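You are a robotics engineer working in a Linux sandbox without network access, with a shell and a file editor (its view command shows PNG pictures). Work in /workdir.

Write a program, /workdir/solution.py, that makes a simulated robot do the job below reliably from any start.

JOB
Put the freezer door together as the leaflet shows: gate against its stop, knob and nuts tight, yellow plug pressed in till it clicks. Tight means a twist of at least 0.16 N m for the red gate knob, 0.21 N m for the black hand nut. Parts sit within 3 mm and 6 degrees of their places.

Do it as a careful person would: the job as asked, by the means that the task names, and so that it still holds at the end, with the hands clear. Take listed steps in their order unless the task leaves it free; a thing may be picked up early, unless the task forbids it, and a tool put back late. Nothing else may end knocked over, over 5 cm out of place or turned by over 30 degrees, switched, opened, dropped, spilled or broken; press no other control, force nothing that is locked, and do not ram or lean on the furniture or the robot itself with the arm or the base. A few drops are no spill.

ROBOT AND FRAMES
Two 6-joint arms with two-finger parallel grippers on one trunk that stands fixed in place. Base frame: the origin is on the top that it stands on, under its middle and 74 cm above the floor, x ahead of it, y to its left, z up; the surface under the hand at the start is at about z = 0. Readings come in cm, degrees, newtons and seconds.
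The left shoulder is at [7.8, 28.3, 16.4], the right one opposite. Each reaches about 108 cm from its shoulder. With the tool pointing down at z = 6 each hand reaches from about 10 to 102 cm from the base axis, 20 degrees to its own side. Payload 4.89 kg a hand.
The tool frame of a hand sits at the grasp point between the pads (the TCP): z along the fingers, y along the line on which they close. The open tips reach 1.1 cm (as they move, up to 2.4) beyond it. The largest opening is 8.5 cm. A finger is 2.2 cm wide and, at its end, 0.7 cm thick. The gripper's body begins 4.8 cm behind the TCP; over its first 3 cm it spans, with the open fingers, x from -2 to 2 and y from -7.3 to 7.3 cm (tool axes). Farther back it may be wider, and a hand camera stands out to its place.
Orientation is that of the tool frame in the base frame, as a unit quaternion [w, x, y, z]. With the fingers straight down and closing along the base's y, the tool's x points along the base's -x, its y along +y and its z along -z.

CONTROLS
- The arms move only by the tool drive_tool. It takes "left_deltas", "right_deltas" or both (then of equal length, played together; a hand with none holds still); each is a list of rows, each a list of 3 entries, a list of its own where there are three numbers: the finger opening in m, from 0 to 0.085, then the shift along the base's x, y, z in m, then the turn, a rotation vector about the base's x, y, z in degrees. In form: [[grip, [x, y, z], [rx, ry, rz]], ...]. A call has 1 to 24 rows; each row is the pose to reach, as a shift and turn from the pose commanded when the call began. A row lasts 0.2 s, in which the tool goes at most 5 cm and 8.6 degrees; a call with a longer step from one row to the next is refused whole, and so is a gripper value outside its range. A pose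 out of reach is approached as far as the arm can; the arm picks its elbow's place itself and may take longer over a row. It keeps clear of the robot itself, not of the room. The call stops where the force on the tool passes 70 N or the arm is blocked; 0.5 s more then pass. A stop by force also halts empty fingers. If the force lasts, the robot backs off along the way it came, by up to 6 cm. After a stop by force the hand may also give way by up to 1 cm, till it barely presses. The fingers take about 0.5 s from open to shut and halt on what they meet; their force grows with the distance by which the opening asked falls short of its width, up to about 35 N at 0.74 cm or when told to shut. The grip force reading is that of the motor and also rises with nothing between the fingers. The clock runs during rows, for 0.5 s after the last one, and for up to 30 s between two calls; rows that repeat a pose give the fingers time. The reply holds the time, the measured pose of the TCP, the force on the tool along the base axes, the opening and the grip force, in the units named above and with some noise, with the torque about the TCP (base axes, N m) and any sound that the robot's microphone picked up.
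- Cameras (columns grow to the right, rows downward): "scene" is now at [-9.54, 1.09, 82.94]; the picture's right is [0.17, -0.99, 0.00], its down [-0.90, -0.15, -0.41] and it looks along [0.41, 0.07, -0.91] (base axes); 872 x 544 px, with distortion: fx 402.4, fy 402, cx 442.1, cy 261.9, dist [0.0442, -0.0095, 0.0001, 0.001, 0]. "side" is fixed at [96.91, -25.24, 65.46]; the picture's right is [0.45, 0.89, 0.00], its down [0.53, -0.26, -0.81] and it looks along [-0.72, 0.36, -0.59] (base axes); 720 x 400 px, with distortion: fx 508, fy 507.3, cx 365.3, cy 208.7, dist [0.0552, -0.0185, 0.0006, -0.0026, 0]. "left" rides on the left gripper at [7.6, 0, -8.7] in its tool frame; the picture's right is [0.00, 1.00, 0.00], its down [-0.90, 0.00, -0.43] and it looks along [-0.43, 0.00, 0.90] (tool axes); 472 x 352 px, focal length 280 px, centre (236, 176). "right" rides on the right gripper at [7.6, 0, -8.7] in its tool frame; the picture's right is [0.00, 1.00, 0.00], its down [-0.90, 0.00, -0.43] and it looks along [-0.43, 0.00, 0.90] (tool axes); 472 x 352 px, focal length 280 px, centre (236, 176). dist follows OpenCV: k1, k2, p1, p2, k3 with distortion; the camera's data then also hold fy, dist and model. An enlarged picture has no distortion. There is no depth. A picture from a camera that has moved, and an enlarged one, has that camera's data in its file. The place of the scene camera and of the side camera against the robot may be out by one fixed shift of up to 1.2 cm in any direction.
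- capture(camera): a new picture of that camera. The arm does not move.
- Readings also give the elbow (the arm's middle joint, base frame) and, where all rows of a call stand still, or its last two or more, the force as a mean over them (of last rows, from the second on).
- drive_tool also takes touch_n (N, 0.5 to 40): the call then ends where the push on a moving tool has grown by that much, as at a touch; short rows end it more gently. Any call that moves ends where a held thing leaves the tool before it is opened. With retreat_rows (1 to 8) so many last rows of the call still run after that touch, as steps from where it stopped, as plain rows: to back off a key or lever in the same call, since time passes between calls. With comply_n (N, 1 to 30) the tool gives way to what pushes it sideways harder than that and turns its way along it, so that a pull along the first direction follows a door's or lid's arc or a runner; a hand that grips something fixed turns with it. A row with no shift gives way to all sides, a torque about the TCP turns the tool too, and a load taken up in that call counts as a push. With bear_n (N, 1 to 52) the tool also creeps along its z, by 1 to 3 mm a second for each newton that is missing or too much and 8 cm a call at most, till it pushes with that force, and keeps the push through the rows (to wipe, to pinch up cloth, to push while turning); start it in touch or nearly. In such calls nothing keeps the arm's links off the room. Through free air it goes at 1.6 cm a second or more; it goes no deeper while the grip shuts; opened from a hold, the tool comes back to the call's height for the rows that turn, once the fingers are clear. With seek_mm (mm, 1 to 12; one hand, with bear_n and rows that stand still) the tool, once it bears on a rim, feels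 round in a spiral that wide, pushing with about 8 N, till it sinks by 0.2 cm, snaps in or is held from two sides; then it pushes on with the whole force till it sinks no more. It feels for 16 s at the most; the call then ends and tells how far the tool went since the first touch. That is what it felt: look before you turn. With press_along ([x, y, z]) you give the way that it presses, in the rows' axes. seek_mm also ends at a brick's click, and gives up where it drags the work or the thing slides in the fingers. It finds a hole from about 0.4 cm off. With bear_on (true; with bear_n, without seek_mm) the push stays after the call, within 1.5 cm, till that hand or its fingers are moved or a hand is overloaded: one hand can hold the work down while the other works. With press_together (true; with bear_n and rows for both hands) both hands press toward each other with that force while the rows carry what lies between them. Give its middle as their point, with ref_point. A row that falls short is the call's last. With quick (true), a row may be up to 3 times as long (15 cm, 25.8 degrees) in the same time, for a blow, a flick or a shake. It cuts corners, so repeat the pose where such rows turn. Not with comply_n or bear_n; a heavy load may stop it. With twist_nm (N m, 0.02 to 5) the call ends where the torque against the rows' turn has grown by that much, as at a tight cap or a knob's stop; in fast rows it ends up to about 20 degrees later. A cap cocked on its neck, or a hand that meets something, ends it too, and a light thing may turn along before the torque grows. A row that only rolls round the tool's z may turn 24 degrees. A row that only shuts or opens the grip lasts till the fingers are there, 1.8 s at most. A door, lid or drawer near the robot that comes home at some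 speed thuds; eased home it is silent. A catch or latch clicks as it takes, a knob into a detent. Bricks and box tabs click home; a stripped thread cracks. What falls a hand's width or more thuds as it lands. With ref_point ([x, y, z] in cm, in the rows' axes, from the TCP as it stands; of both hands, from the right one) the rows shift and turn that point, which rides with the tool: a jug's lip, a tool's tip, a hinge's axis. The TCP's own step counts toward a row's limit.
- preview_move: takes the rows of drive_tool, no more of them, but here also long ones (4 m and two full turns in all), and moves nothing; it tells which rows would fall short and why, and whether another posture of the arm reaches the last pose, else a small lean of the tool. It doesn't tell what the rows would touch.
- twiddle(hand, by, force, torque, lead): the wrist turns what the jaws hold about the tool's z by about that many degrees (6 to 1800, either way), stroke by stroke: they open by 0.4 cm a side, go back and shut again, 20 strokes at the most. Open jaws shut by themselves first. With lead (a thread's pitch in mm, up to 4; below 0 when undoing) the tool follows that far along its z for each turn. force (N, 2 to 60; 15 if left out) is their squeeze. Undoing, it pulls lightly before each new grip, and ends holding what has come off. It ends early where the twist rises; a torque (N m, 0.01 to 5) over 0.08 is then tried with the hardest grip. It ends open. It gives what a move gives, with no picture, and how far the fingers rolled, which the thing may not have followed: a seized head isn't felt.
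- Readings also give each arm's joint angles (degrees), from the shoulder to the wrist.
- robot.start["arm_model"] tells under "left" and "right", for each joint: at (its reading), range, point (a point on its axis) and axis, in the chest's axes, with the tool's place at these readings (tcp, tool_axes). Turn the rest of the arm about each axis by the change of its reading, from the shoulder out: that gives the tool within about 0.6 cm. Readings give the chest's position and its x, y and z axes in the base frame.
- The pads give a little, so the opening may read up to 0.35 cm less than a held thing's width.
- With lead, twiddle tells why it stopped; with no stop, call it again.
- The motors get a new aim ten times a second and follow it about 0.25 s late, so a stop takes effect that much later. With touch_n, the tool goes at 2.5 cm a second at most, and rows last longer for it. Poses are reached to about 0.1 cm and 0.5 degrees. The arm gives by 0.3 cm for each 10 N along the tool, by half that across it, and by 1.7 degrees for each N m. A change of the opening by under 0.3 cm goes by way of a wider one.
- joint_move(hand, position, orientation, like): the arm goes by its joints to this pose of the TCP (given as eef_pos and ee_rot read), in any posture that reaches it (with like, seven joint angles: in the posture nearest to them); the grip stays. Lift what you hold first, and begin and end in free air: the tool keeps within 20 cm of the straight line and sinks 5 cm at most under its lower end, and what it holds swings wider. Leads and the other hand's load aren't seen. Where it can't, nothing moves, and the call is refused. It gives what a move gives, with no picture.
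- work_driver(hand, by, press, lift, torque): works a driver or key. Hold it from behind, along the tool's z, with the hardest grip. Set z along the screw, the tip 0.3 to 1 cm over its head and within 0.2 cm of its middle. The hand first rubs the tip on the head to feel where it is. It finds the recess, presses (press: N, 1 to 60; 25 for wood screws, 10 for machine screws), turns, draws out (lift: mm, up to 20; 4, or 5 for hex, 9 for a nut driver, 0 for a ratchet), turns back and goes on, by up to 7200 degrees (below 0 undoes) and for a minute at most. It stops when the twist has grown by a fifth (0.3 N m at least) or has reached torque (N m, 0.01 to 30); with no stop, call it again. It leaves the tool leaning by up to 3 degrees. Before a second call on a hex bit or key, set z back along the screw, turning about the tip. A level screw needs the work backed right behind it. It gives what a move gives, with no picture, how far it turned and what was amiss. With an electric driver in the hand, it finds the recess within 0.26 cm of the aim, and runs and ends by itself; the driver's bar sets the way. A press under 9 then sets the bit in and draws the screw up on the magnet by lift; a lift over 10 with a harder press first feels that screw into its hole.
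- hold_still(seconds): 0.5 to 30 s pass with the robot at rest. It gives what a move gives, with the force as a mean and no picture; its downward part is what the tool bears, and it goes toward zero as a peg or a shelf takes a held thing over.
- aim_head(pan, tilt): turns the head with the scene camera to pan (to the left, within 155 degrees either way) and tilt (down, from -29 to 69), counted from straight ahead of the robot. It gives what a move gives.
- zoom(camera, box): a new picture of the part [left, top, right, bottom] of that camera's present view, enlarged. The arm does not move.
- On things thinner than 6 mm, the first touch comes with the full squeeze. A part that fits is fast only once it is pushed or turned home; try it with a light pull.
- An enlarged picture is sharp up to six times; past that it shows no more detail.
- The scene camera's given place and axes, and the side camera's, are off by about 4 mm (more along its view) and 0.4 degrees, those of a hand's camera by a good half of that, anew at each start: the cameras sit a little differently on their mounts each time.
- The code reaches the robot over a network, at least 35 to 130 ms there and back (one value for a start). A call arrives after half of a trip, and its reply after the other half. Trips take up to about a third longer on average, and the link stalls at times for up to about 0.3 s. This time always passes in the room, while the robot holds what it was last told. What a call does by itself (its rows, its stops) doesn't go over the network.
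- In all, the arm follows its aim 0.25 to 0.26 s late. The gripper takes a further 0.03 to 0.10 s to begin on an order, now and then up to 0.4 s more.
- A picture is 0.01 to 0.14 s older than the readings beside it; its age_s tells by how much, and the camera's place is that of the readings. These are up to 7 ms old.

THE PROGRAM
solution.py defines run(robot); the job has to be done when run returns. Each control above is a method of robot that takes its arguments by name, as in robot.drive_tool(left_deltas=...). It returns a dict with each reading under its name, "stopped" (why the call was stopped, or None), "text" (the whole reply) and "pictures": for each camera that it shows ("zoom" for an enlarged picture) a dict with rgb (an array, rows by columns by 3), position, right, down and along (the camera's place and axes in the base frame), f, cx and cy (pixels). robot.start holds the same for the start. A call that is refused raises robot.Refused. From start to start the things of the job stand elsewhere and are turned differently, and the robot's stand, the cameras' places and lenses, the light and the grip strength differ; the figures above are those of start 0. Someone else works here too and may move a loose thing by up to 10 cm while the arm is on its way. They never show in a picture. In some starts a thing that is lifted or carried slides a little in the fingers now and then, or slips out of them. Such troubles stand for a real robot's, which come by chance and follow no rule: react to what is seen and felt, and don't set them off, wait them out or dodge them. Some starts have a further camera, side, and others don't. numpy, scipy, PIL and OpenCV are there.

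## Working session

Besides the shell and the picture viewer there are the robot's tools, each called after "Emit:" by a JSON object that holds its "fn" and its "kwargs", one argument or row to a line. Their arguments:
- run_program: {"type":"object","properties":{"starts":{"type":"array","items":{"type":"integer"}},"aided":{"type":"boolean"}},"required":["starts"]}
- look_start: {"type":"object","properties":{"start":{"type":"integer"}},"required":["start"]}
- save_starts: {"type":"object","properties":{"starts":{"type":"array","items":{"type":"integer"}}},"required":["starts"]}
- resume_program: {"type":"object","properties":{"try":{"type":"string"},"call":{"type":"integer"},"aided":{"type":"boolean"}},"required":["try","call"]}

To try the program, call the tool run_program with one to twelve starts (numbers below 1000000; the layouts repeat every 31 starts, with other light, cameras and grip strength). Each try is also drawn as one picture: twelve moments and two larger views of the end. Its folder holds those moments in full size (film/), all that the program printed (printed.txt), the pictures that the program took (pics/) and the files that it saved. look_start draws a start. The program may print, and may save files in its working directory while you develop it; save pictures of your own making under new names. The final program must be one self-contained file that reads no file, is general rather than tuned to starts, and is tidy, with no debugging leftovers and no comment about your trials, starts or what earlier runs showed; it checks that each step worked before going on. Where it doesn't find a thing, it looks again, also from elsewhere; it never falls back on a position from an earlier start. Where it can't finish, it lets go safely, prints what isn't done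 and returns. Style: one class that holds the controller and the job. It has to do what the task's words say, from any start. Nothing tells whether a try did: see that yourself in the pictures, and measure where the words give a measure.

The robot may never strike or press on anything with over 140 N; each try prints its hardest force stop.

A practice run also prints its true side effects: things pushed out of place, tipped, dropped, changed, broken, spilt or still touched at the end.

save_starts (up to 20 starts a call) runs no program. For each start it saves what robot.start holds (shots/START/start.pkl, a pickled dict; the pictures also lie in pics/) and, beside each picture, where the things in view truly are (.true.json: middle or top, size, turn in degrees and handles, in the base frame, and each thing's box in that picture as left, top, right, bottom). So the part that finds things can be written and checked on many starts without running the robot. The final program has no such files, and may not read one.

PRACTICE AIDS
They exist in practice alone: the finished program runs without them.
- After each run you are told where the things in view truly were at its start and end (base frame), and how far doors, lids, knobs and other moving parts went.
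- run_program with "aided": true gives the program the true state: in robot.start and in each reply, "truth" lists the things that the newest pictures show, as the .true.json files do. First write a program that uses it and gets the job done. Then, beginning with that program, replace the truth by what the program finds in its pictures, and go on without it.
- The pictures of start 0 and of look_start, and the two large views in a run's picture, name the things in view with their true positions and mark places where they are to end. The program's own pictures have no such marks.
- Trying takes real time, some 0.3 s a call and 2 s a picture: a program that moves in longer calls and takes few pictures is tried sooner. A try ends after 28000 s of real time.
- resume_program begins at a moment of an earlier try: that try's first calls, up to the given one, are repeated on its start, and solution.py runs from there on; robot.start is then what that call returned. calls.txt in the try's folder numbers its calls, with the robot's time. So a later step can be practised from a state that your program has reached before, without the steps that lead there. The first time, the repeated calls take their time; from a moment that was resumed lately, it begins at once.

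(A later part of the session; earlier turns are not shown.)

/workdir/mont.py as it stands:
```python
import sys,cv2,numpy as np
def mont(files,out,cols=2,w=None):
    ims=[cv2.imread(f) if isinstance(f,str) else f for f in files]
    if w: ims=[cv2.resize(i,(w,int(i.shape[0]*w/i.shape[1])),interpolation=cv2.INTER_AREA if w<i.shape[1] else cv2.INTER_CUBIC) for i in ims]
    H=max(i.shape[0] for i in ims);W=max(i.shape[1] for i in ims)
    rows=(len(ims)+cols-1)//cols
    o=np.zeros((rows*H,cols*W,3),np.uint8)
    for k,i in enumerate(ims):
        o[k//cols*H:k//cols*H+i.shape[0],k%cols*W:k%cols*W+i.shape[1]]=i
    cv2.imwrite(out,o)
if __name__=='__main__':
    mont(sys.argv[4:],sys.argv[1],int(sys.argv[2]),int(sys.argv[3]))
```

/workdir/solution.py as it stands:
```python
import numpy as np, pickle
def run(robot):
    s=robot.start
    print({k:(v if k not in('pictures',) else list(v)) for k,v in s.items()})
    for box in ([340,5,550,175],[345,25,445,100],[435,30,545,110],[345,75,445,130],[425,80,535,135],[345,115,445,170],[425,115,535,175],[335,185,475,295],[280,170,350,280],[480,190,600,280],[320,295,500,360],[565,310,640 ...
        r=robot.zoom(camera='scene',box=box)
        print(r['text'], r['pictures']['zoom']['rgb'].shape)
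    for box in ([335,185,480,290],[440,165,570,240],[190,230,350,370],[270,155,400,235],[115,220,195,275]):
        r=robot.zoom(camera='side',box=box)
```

View /tmp/c.png

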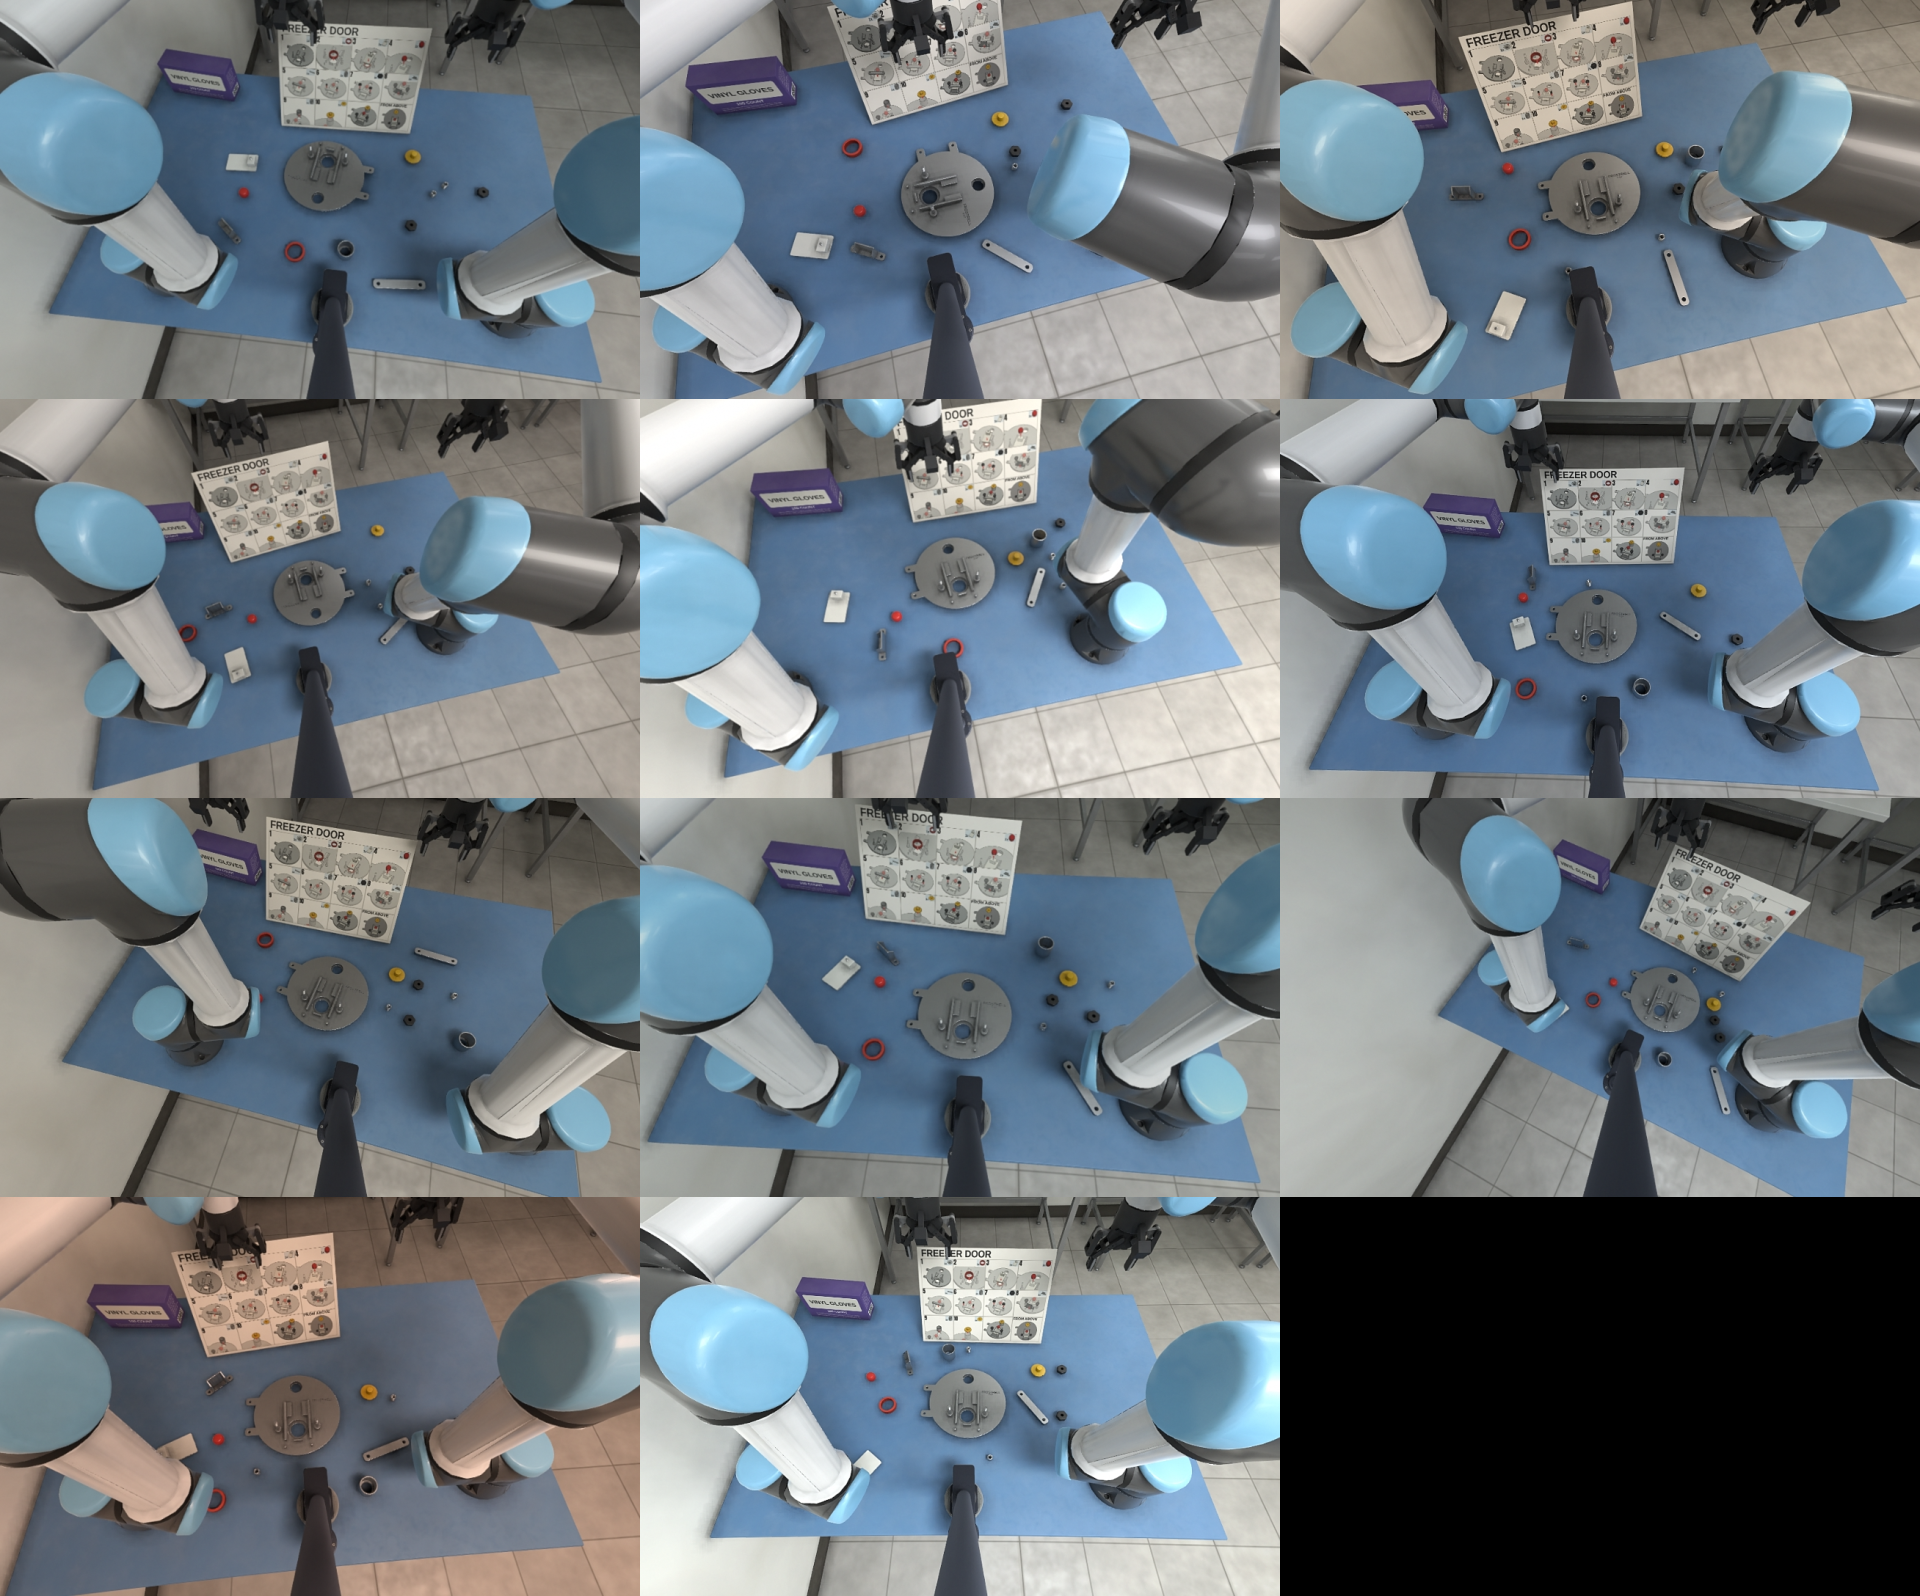

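View /tmp/d.png

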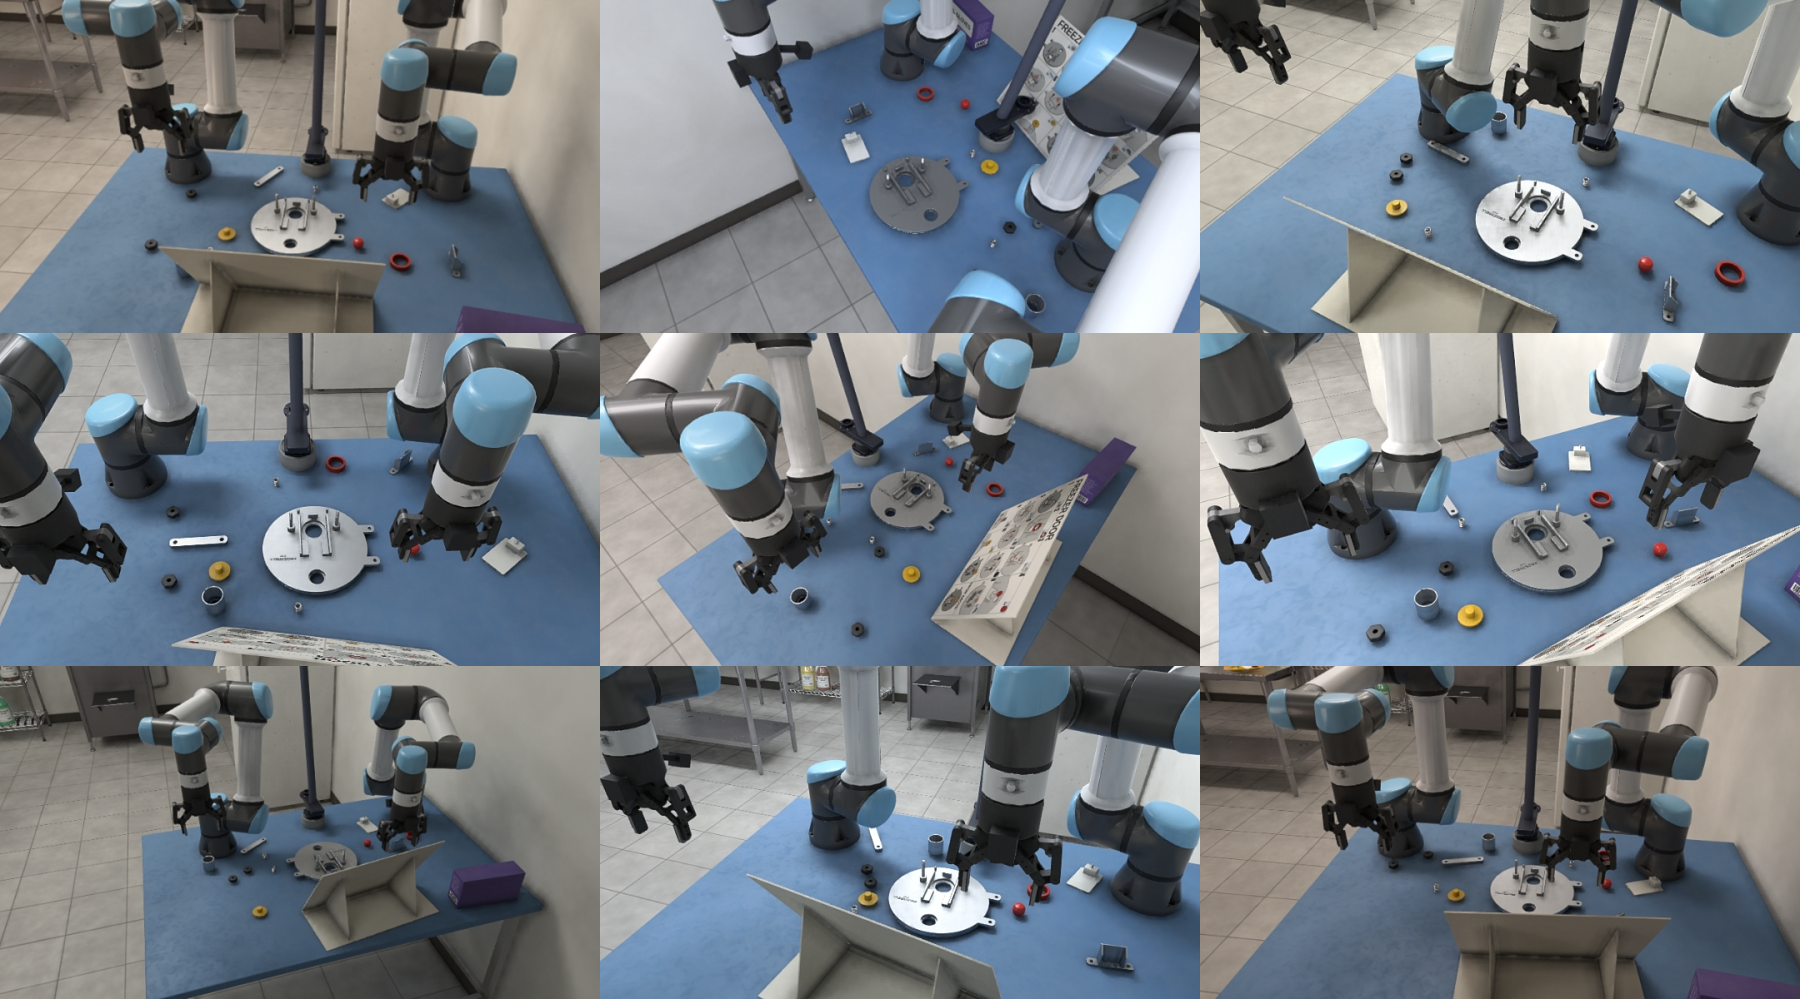

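View /workdir/runs/001_start0/film.png

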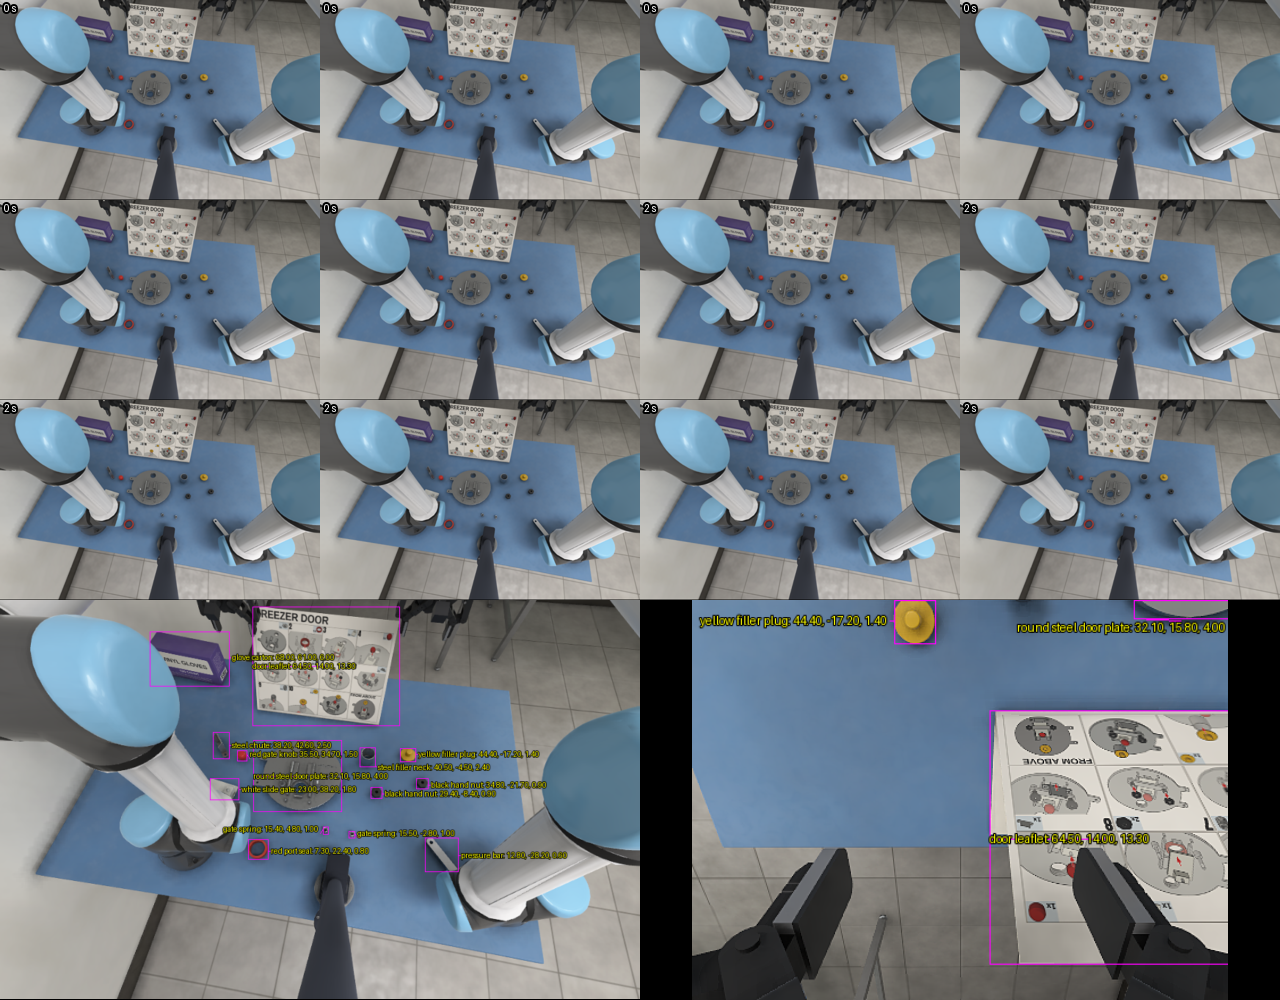

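```bash
cd /workdir; cat > base.py <<'E'
import numpy as np, time, pickle
from scipy.spatial.transform import Rotation as Rot
R0=np.diag([-1.,1,-1])
def Rz(a): return Rot.from_euler('z',a,degrees=True).as_matrix()
def Ry(a): return Rot.from_euler('y',a,degrees=True).as_matrix()
def Rx(a): return Rot.from_euler('x',a,degrees=True).as_matrix()
def down(yaw,tilt=0): return Rz(yaw)@Ry(tilt)@R0
class Bot:
    def __init__(s,robot):
        s.r=robot; s.s=robot.start; s.g={h:min(8.5,s.s[h+'_gripper_width']) for h in('left','right')}; s.log=[]
    def pose(s,h):
        q=s.s[h+'_ee_rot']; return np.array(s.s[h+'_eef_pos']),Rot.from_quat([q[1],q[2],q[3],q[0]]).as_matrix()
    def call(s,name,show=True,**k):
        t=time.time(); r=getattr(s.r,name)(**k)
        if 'left_eef_pos' in r: s.s=r
        if show:
            h=k.get('hand') or ('left' if 'left_deltas' in k else 'right')
            extra=[l for l in r['text'].split('\n') if not l.startswith(('left_','right_','chest','head pan','time_s'))]
            print(name,{a:b for a,b in k.items() if 'deltas' not in a},'t=%s'%r.get('time_s'),'rt=%.1f'%(time.time()-t),h,*[r.get(h+x) for x in('_eef_pos','_ee_rot','_force','_moment','_gripper_width','_gripper_force')],r.get('stopped'),extra,list(r.get('pictures',[])))
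        return r
    def rows(s,h,p,R,step=4.5,ang=8,g=None):
        p0,Ra=s.pose(h); d=np.array(p)-p0; w=Rot.from_matrix(R@Ra.T).as_rotvec(degrees=True)
        n=int(max(1,np.ceil(np.linalg.norm(d)/step),np.ceil(np.linalg.norm(w)/ang)))
        return [[(s.g[h] if g is None else g)/100,list(d*i/n/100),list(w*i/n)] for i in range(1,n+1)]
    def move(s,h,p,R=None,step=4.5,ang=8,hold=0,show=True,**k):
        if R is None: R=s.pose(h)[1]
        while True:
            rows=s.rows(h,p,R,step,ang); rows+=[rows[-1]]*hold
            r=s.call('drive_tool',show=show,**{h+'_deltas':rows[:24]},**k)
            if len(rows)<=24 or r['stopped']: return r
    def by(s,h,d,**k):
        p,R=s.pose(h); return s.move(h,p+d,R,**k)
    def grip(s,h,w,n=2):
        s.g[h]=w; return s.call('drive_tool',**{h+'_deltas':[[w/100,[0,0,0],[0,0,0]]]*n})
    def still(s,h,n=3,**k):
        return s.call('drive_tool',**{h+'_deltas':[[s.g[h]/100,[0,0,0],[0,0,0]]]*n},**k)
    def pic(s,cam,box=None):
        t=time.time()
        r=s.r.zoom(camera=cam,box=list(box)) if box is not None else s.r.capture(camera=cam)
        p=r['pictures']['zoom' if box is not None else cam]
        s.log.append(dict(pic=p,cam=cam,poses={h:s.pose(h) for h in('left','right')}))
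        return p
    def save(s): pickle.dump(s.log,open('log.pkl','wb'))
    def truth(s,name=None):
        for t in s.s.get('truth',[]):
            if name is None or name in t['name']: print('   TRUTH',t)
E
cat > exp.py <<'E'
def run(robot):
    import os; print(os.getcwd())
    b=Bot(robot)
    r=robot.preview_move(right_deltas=[[.08,[-.35,-.25,-.33],[0,0,0]]]); print(r)
    r=robot.preview_move(left_deltas=[[.08,[-.2,0,0],[0,0,0]],[.08,[-.55,-.63,0],[0,0,0]],[.08,[-.55,-.63,-.27],[0,0,0]]]); print(r)
    r=b.move('right',[50,-45,35],down(0)); print(r['text'],r.keys())
    c=np.array([32.2,14.6,0])
    b.move('left',[35,20,30],down(0))
    for yaw in (0,-90,-180,90):
        d=Rz(yaw)@[1,0,0]
        b.move('left',c+[0,0,20]-d*5,down(yaw if yaw!=90 else -45)) if yaw==90 else None
        b.move('left',c+[0,0,20]-d*5,down(yaw))
        t=time.time(); r=robot.capture(camera='left'); print(time.time()-t,r.keys(),r['text'])
        t=time.time(); p=b.pic('left',[0,0,472,352]); print(time.time()-t,p['rgb'].shape,{k:v for k,v in p.items() if k!='rgb'})
        p=b.pic('left',[116,60,356,240]); print(p['rgb'].shape,{k:v for k,v in p.items() if k!='rgb'})
    b.save()
E
cat base.py exp.py > solution.py
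```

```text
(no output)
```

Emit:
{"fn": "run_program", "kwargs": {
  "starts": [0],
  "aided": true
}}

```text
start 0: the program ran to its end; ended at 21 s after 21 calls; force stops 0; side effects: none; picture: runs/004_start0/film.png
truly, at the start (base frame, cm): round steel door plate middle [32.1, 15.8, 4.0], turned -87.0 degrees; red port seal middle [7.3, 22.4, 0.8], turned -99.0 degrees; white slide gate middle [23.0, 38.2, 1.8], turned 171.0 degrees; pressure bar middle [12.8, -28.2, 0.6], turned -139.0 degrees; gate spring middle [15.5, -2.8, 1.0], turned -152.0 degrees; gate spring middle [15.4, 4.8, 1.0], turned 130.0 degrees; steel chute middle [38.2, 42.6, 2.5], turned 39.0 degrees; steel filler neck middle [40.5, -4.5, 2.4], turned 56.0 degrees; black hand nut middle [29.4, -8.4, 0.9], turned -106.0 degrees; black hand nut middle [34.8, -21.7, 0.9], turned 70.0 degrees; red gate knob middle [35.5, 34.7, 1.5], turned -7.0 degrees; yellow filler plug middle [44.4, -17.2, 1.4], turned -42.0 degrees; door leaflet middle [64.5, 14.0, 13.3], turned -90.0 degrees; glove carton middle [68.0, 61.0, 6.0], turned -95.0 degrees
truly, at the end (base frame, cm): round steel door plate middle [32.1, 15.8, 4.0], turned -87.0 degrees; red port seal middle [7.3, 22.4, 0.8], turned -99.0 degrees; white slide gate middle [23.0, 38.2, 1.8], turned 171.0 degrees; pressure bar middle [12.8, -28.2, 0.6], turned -139.0 degrees; gate spring middle [15.5, -2.8, 1.0], turned -152.0 degrees; gate spring middle [15.4, 4.8, 1.0], turned 130.0 degrees; steel chute middle [38.2, 42.6, 2.5], turned 39.0 degrees; steel filler neck middle [40.5, -4.5, 2.4], turned 56.0 degrees; black hand nut middle [29.4, -8.4, 0.9], turned -106.0 degrees; black hand nut middle [34.8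, -21.7, 0.9], turned 70.0 degrees; red gate knob middle [35.5, 34.7, 1.5], turned -7.0 degrees; yellow filler plug middle [44.4, -17.2, 1.4], turned -42.0 degrees; door leaflet middle [64.5, 14.0, 13.3], turned -90.0 degrees
, 0.0, -0.02] 8.53 0.1 None ["left joints allow a turn about the tool's z of: [100.0, -240.0]"] []
0.8077328205108643 dict_keys(['stopped', 'text', 'taken', 'truth', 'pictures']) taken
0.4976832866668701 (352, 472, 3) {'position': array([32.49, 27.03, 28.68]), 'right': array([ 1.    , -0.0027, -0.001 ]), 'down': array([-0.0021, -0.9017,  0.4325]), 'along': array([-0.002 , -0.4325, -0.9017]), 'f': 280.0, 'cx': 236.0, 'cy': 176.0, 'age_s': 0.092}
(352, 472, 3) {'position': array([32.48, 27.03, 28.68]), 'right': array([ 1.0e+00, -2.2e-03, -9.0e-04]), 'down': array([-0.0016, -0.9018,  0.4323]), 'along': array([-0.0017, -0.4323, -0.9017]), 'f': 547.6, 'cx': 236.0, 'cy': 226.8, 'age_s': 0.116}
drive_tool {} t=12.5 rt=2.3 left [37.12, 14.56, 19.93] [0.0, 1.0, 0.002, -0.001] [0.3, -0.1, -0.1] [0.01, -0.01, -0.01] 8.53 0.0 None ["left joints allow a turn about the tool's z of: [10.0, -330.0]"] []
1.297724723815918 dict_keys(['stopped', 'text', 'taken', 'truth', 'pictures']) taken
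0.44829869270324707 (352, 472, 3) {'position': array([44.8 , 14.57, 28.59]), 'right': array([ 3.8e-03, -1.0e+00,  7.0e-04]), 'down': array([-0.903 , -0.0032,  0.4296]), 'along': array([-0.4296, -0.0023, -0.903 ]), 'f': 280.0, 'cx': 236.0, 'cy': 176.0, 'age_s': 0.101}
(352, 472, 3) {'position': array([44.8 , 14.57, 28.59]), 'right': array([ 4.3e-03, -1.0e+00,  8.0e-04]), 'down': array([-0.903 , -0.0035,  0.4296]), 'along': array([-0.4296, -0.0026, -0.903 ]), 'f': 547.6, 'cx': 236.0, 'cy': 226.8, 'age_s': 0.092}
drive_tool {} t=16.8 rt=2.6 left [32.17, 9.76, 20.12] [-0.001, 0.382, 0.924, 0.002] [0.6, 0.7, -0.5] [-0.01, -0.01, -0.03] 8.53 0.0 None ["left joints allow a turn about the tool's z of: [160.0, -180.0]"] []
drive_tool {} t=20.8 rt=2.9 left [32.23, 9.53, 19.93] [0.0, 0.707, -0.707, 0.001] [0.3, 0.5, 0.4] [0.01, 0.0, -0.01] 8.53 0.0 None ["left joints allow a turn about the tool's z of: [290.0, -50.0]"] []
1.2223460674285889 dict_keys(['stopped', 'text', 'taken', 'truth', 'pictures']) taken
0.4850177764892578 (352, 472, 3) {'position': array([32.32,  1.93, 28.54]), 'right': array([-1.    ,  0.0026, -0.0023]), 'down': array([0.0013, 0.9034, 0.4288]), 'along': array([ 0.0032,  0.4288, -0.9034]), 'f': 280.0, 'cx': 236.0, 'cy': 176.0, 'age_s': 0.114}
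(352, 472, 3) {'position': array([32.31,  1.93, 28.54]), 'right': array([-1.    ,  0.003 , -0.0023]), 'down': array([0.0017, 0.9034, 0.4288]), 'along': array([ 0.0034,  0.4288, -0.9034]), 'f': 547.6, 'cx': 236.0, 'cy': 226.8, 'age_s': 0.094}
```

```bash
cd /workdir; cat runs/002*/printed.txt; ls runs/002*/ runs/002*/pics
```

```text
cat: 'runs/002*/printed.txt': No such file or directory
ls: cannot access 'runs/002*/': No such file or directory
ls: cannot access 'runs/002*/pics': No such file or directory
```

```bash
cd /workdir; cat runs/004*/printed.txt | head -60; ls runs/004*/ runs/004*/pics; P=runs/004_start0/pics; python3 mont.py /tmp/a.png 3 600 $P/00[1-9]*.png $P/01*.png
```

```text
/workdir/runs/004_start0
{'stopped': None, 'text': "right hand would fall short: row 1 (row 1: the arm would meet the robot's body; short by 9.9 cm and 0.0 degrees; no clear posture reaches the last pose from here; it does with the tool turned by [-21.0, 21.0, 0.0] degrees about the base axes)", 'right hand would fall short': "row 1 (row 1: the arm would meet the robot's body; short by 9.9 cm and 0.0 degrees; no clear posture reaches the last pose from here; it does with the tool turned by [-21.0, 21.0, 0.0] degrees about the base axes)", 'truth': [{'name': 'round steel door plate', 'centre': [32.1, 15.8, 4.0], 'size': [26.2, 23.8, 8.0], 'yaw': -87.0, 'tilt': 0, 'foot_top_z': [0.0, 8.0]}, {'name': 'red port seal', 'centre': [7.3, 22.4, 0.8], 'size': [5.3, 5.3, 1.6], 'yaw': -99.0, 'tilt': 0, 'foot_top_z': [0.0, 1.6]}, {'name': 'white slide gate', 'centre': [23.0, 38.2, 1.8], 'size': [5.8, 9.2, 3.6], 'yaw': 171.0, 'tilt': 0, 'foot_top_z': [0.0, 3.6]}, {'name': 'pressure bar', 'centre': [12.8, -28.2, 0.6], 'size': [13.2, 2.2, 1.2], 'yaw': -139.0, 'tilt': 0, 'foot_top_z': [0.0, 1.2]},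 {'name': 'gate spring', 'centre': [15.5, -2.8, 1.0], 'size': [1.5, 1.4, 2.0], 'yaw': -152.0, 'tilt': 0, 'foot_top_z': [0.0, 2.0]}, {'name': 'gate spring', 'centre': [15.4, 4.8, 1.0], 'size': [1.5, 1.4, 2.0], 'yaw': 130.0, 'tilt': 0, 'foot_top_z': [0.0, 2.0]}, {'name': 'steel chute', 'centre': [38.2, 42.6, 2.5], 'size': [8.8, 1.8, 5.0], 'yaw': 39.0, 'tilt': 0, 'foot_top_z': [0.0, 5.0]}, {'name': 'steel filler neck', 'centre': [40.5, -4.5, 2.4], 'size': [4.3, 4.3, 4.8], 'yaw': 56.0, 'tilt': 0, 'foot_top_z': [0.0, 4.9]}, {'name': 'black hand nut', 'centre': [29.4, -8.4, 0.9], 'size': [3.2, 3.2, 1.8], 'yaw': -106.0, 'tilt': 0, 'foot_top_z': [0.0, 1.8]}, {'name': 'black hand nut', 'centre': [34.8, -21.7, 0.9], 'size': [3.2, 3.2, 1.8], 'yaw': 70.0, 'tilt': 0, 'foot_top_z': [0.0, 1.8]}, {'name': 'red gate knob', 'centre': [35.5, 34.7, 1.5], 'size': [2.9, 2.9, 2.9], 'yaw': -7.0, 'tilt': 0, 'foot_top_z': [0.0, 2.9]}, {'name': 'yellow filler plug', 'centre': [44.4, -17.2, 1.4], 'size': [4.8, 4.8, 2.7], 'yaw': -42.0, 'tilt': 0, 'foot_top_z': [0.0, 2.7]}, {'name': 'door leaflet', 'centre': [64.5, 14.0, 13.3], 'size': [42.0, 19.3, 26.5], 'yaw': -90.0, 'tilt': 0, 'foot_top_z': [0.0, 26.5]}, {'name': 'glove carton', 'centre': [68.0, 61.0, 6.0], 'size': [22.0, 7.0, 12.0], 'yaw': -95.0, 'tilt': 0, 'foot_top_z': [0.0, 12.0]}], 'pictures': {}}
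{'stopped': None, 'text': 'left hand would fall short: row 2, 3 (row 2: the arm would meet the other arm; short by 17.2 cm and 0.0 degrees; no clear posture reaches the last pose from here)', 'left hand would fall short': 'row 2, 3 (row 2: the arm would meet the other arm; short by 17.2 cm and 0.0 degrees; no clear posture reaches the last pose from here)', 'truth': [{'name': 'round steel door plate', 'centre': [32.1, 15.8, 4.0], 'size': [26.2, 23.8, 8.0], 'yaw': -87.0, 'tilt': 0, 'foot_top_z': [0.0, 8.0]}, {'name': 'red port seal', 'centre': [7.3, 22.4, 0.8], 'size': [5.3, 5.3, 1.6], 'yaw': -99.0, 'tilt': 0, 'foot_top_z': [0.0, 1.6]}, {'name': 'white slide gate', 'centre': [23.0, 38.2, 1.8], 'size': [5.8, 9.2, 3.6], 'yaw': 171.0, 'tilt': 0, 'foot_top_z': [0.0, 3.6]}, {'name': 'pressure bar', 'centre': [12.8, -28.2, 0.6], 'size': [13.2, 2.2, 1.2], 'yaw': -139.0, 'tilt': 0, 'foot_top_z': [0.0, 1.2]}, {'name': 'gate spring', 'centre': [15.5, -2.8, 1.0], 'size': [1.5, 1.4, 2.0], 'yaw': -152.0, 'tilt': 0, 'foot_top_z': [0.0, 2.0]}, {'name': 'gate spring', 'centre': [15.4, 4.8, 1.0], 'size': [1.5, 1.4, 2.0], 'yaw': 130.0, 'tilt': 0, 'foot_top_z': [0.0, 2.0]}, {'name': 'steel chute', 'centre': [38.2, 42.6, 2.5], 'size': [8.8, 1.8, 5.0], 'yaw': 39.0, 'tilt': 0, 'foot_top_z': [0.0, 5.0]}, {'name': 'steel filler neck', 'centre': [40.5, -4.5, 2.4], 'size': [4.3, 4.3, 4.8], 'yaw': 56.0, 'tilt': 0, 'foot_top_z': [0.0, 4.9]}, {'name': 'black hand nut', 'centre': [29.4, -8.4, 0.9], 'size': [3.2, 3.2, 1.8], 'yaw': -106.0, 'tilt': 0, 'foot_top_z': [0.0, 1.8]}, {'name': 'black hand nut', 'centre': [34.8, -21.7, 0.9], 'size': [3.2, 3.2, 1.8], 'yaw': 70.0, 'tilt': 0, 'foot_top_z': [0.0, 1.8]}, {'name': 'red gate knob', 'centre': [35.5, 34.7, 1.5], 'size': [2.9, 2.9, 2.9], 'yaw': -7.0, 'tilt':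 0, 'foot_top_z': [0.0, 2.9]}, {'name': 'yellow filler plug', 'centre': [44.4, -17.2, 1.4], 'size': [4.8, 4.8, 2.7], 'yaw': -42.0, 'tilt': 0, 'foot_top_z': [0.0, 2.7]}, {'name': 'door leaflet', 'centre': [64.5, 14.0, 13.3], 'size': [42.0, 19.3, 26.5], 'yaw': -90.0, 'tilt': 0, 'foot_top_z': [0.0, 26.5]}, {'name': 'glove carton', 'centre': [68.0, 61.0, 6.0], 'size': [22.0, 7.0, 12.0], 'yaw': -95.0, 'tilt': 0, 'foot_top_z': [0.0, 12.0]}], 'pictures': {}}
drive_tool {} t=2.5 rt=1.3 right [49.87, -45.26, 35.08] [0.0, 0.0, 1.0, 0.001] [-0.3, 0.2, -0.5] [-0.01, -0.02, 0.02] 8.53 0.1 None ["right joints allow a turn about the tool's z of: [190.0, -150.0]"] []
time_s: 2.5
left_eef_pos: [57.32, 35.16, 28.73]
left_ee_rot: [0.0, 0.0, 1.0, 0.0]
left_force: [0.5, -0.1, -0.3]
left_moment: [-0.01, 0.01, 0.01]
left_gripper_width: 8.53
left_gripper_force: 0.0
left_joint angles: [-7.4, 1.7, 0.0, 97.0, 98.7, 90.0, -7.4]
left_elbow: [7.36, 41.51, 58.72]
right_eef_pos: [49.87, -45.26, 35.08]
right_ee_rot: [0.0, 0.0, 1.0, 0.001]
right_force: [-0.3, 0.2, -0.5]
right_moment: [-0.01, -0.02, 0.02]
right_gripper_width: 8.53
right_gripper_force: 0.1
right_joint angles: [-22.0, -9.9, 0.0, 98.4, 88.4, 89.9, -22.0]
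right_elbow: [-0.45, -38.68, 58.42]
right joints allow a turn about the tool's z of: [190.0, -150.0]
chest position: [-0.0, 0.01, 16.4]
chest axes: [[1.0, -0.0001, 0.0], [0.0001, 1.0, 0.0], [0.0, 0.0, 1.0]]
head pan, tilt: [9.6, 65.5] dict_keys(['stopped', 'text', 'time_s', 'left_eef_pos', 'left_ee_rot', 'left_force', 'left_moment', 'left_gripper_width', 'left_gripper_force', 'left_joint angles', 'left_elbow', 'right_eef_pos', 'right_ee_rot', 'right_force', 'right_moment', 'right_gripper_width', 'right_gripper_force', 'right_joint angles', 'right_elbow', "right joints allow a turn about the tool's z of", 'chest position', 'chest axes', 'head pan, tilt', 'truth', 'pictures'])
drive_tool {} t=4.5 rt=1.1 left [34.99, 20.09, 29.98] [0.002, 0.0, 1.0, 0.002] [-0.3, 0.1, -0.8] [0.0, 0.0, -0.03] 8.53 0.1 None ["left joints allow a turn about the tool's z of: [190.0, -160.0]"] []
drive_tool {} t=6.0 rt=0.8 left [27.14, 14.59, 20.03] [-0.002, 0.0, 1.0, -0.001] [0.2, -0.3, -0.8] [0.01, -0.01, -0.03] 8.53 0.0 None ["left joints allow a turn about the tool's z of: [200.0, -140.0]"] []
1.349261999130249 dict_keys(['stopped', 'text', 'taken', 'truth', 'pictures']) taken
0.4857180118560791 (352, 472, 3) {'position': array([19.76, 14.61, 28.76]), 'right': array([ 5.0e-04,  1.0e+00, -5.1e-03]), 'down': array([0.9046, 0.0017, 0.4262]), 'along': array([ 0.4262, -0.0048, -0.9046]), 'f': 280.0, 'cx': 236.0, 'cy': 176.0, 'age_s': 0.117}
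(352, 472, 3) {'position': array([19.76, 14.61, 28.76]), 'right': array([ 6.0e-04,  1.0e+00, -5.2e-03]), 'down': array([0.9047, 0.0017, 0.426 ]), 'along': array([ 0.426 , -0.0049, -0.9047]), 'f': 547.6, 'cx': 236.0, 'cy': 226.8, 'age_s': 0.097}
drive_tool {} t=9.2 rt=1.9 left [32.33, 19.47, 20.04] [-0.001, 0.708, 0.706, -0.002] [0.6, -0.8, 0.2] [-0.01, 0.0, -0.02] 8.53 0.1 None ["left joints allow a turn about the tool's z of: [100.0, -240.0]"] []
0.8077328205108643 dict_keys(['stopped', 'text', 'taken', 'truth', 'pictures']) taken
0.4976832866668701 (352, 472, 3) {'position': array([32.49, 27.03, 28.68]), 'right': array([ 1.    , -0.0027, -0.001 ]), 'down': array([-0.0021, -0.9017,  0.4325]), 'along': array([-0.002 , -0.4325, -0.9017]), 'f': 280.0, 'cx': 236.0, 'cy': 176.0, 'age_s': 0.092}
(352, 472, 3) {'position': array([32.48, 27.03, 28.68]), 'right': array([ 1.0e+00, -2.2e-03, -9.0e-04]), 'down': array([-0.0016, -0.9018,  0.4323]), 'along': array([-0.0017, -0.4323, -0.9017]), 'f': 547.6, 'cx': 236.0, 'cy': 226.8, 'age_s': 0.116}
drive_tool {} t=12.5 rt=2.3 left [37.12, 14.56, 19.93] [0.0, 1.0, 0.002, -0.001] [0.3, -0.1, -0.1] [0.01, -0.01, -0.01] 8.53 0.0 None ["left joints allow a turn about the tool's z of: [10.0, -330.0]"] []
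1.297724723815918 dict_keys(['stopped', 'text', 'taken', 'truth', 'pictures']) taken
0.44829869270324707 (352, 472, 3) {'position': array([44.8 , 14.57, 28.59]), 'right': array([ 3.8e-03, -1.0e+00,  7.0e-04]), 'down': array([-0.903 , -0.0032,  0.4296]), 'along': array([-0.4296, -0.0023, -0.903 ]), 'f': 280.0, 'cx': 236.0, 'cy': 176.0, 'age_s': 0.101}
(352, 472, 3) {'position': array([44.8 , 14.57, 28.59]), 'right': array([ 4.3e-03, -1.0e+00,  8.0e-04]), 'down': array([-0.903 , -0.0035,  0.4296]), 'along': array([-0.4296, -0.0026, -0.903 ]), 'f': 547.6, 'cx': 236.0, 'cy': 226.8, 'age_s': 0.092}
drive_tool {} t=16.8 rt=2.6 left [32.17, 9.76, 20.12] [-0.001, 0.382, 0.924, 0.002] [0.6, 0.7, -0.5] [-0.01, -0.01, -0.03] 8.53 0.0 None ["left joints allow a turn about the tool's z of: [160.0, -180.0]"] []
drive_tool {} t=20.8 rt=2.9 left [32.23, 9.53, 19.93] [0.0, 0.707, -0.707, 0.001] [0.3, 0.5, 0.4] [0.01, 0.0, -0.01] 8.53 0.0 None ["left joints allow a turn about the tool's z of: [290.0, -50.0]"] []
1.2223460674285889 dict_keys(['stopped', 'text', 'taken', 'truth', 'pictures']) taken
0.4850177764892578 (352, 472, 3) {'position': array([32.32,  1.93, 28.54]), 'right': array([-1.    ,  0.0026, -0.0023]), 'down': array([0.0013, 0.9034, 0.4288]), 'along': array([ 0.0032,  0.4288, -0.9034]), 'f': 280.0, 'cx': 236.0, 'cy': 176.0, 'age_s': 0.114}
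(352, 472, 3) {'position': array([32.31,  1.93, 28.54]), 'right': array([-1.    ,  0.003 , -0.0023]), 'down': array([0.0017, 0.9034, 0.4288]), 'along': array([ 0.0034,  0.4288, -0.9034]), 'f': 547.6, 'cx': 236.0, 'cy': 226.8, 'age_s': 0.094}
runs/004_start0/:
calls.txt
film
film.png
log.pkl
pics
printed.txt
solution.py

runs/004_start0/pics:
000_left.json
000_left.png
000_right.json
000_right.png
000_scene.json
000_scene.png
000_side.json
000_side.png
007_left.json
007_left.png
008_zoom.json
008_zoom.png
009_zoom.json
009_zoom.png
011_left.json
011_left.png
012_zoom.json
012_zoom.png
013_zoom.json
013_zoom.png
016_left.json
016_left.png
017_zoom.json
017_zoom.png
018_zoom.json
018_zoom.png
022_left.json
022_left.png
023_zoom.json
023_zoom.png
024_zoom.json
024_zoom.png
```

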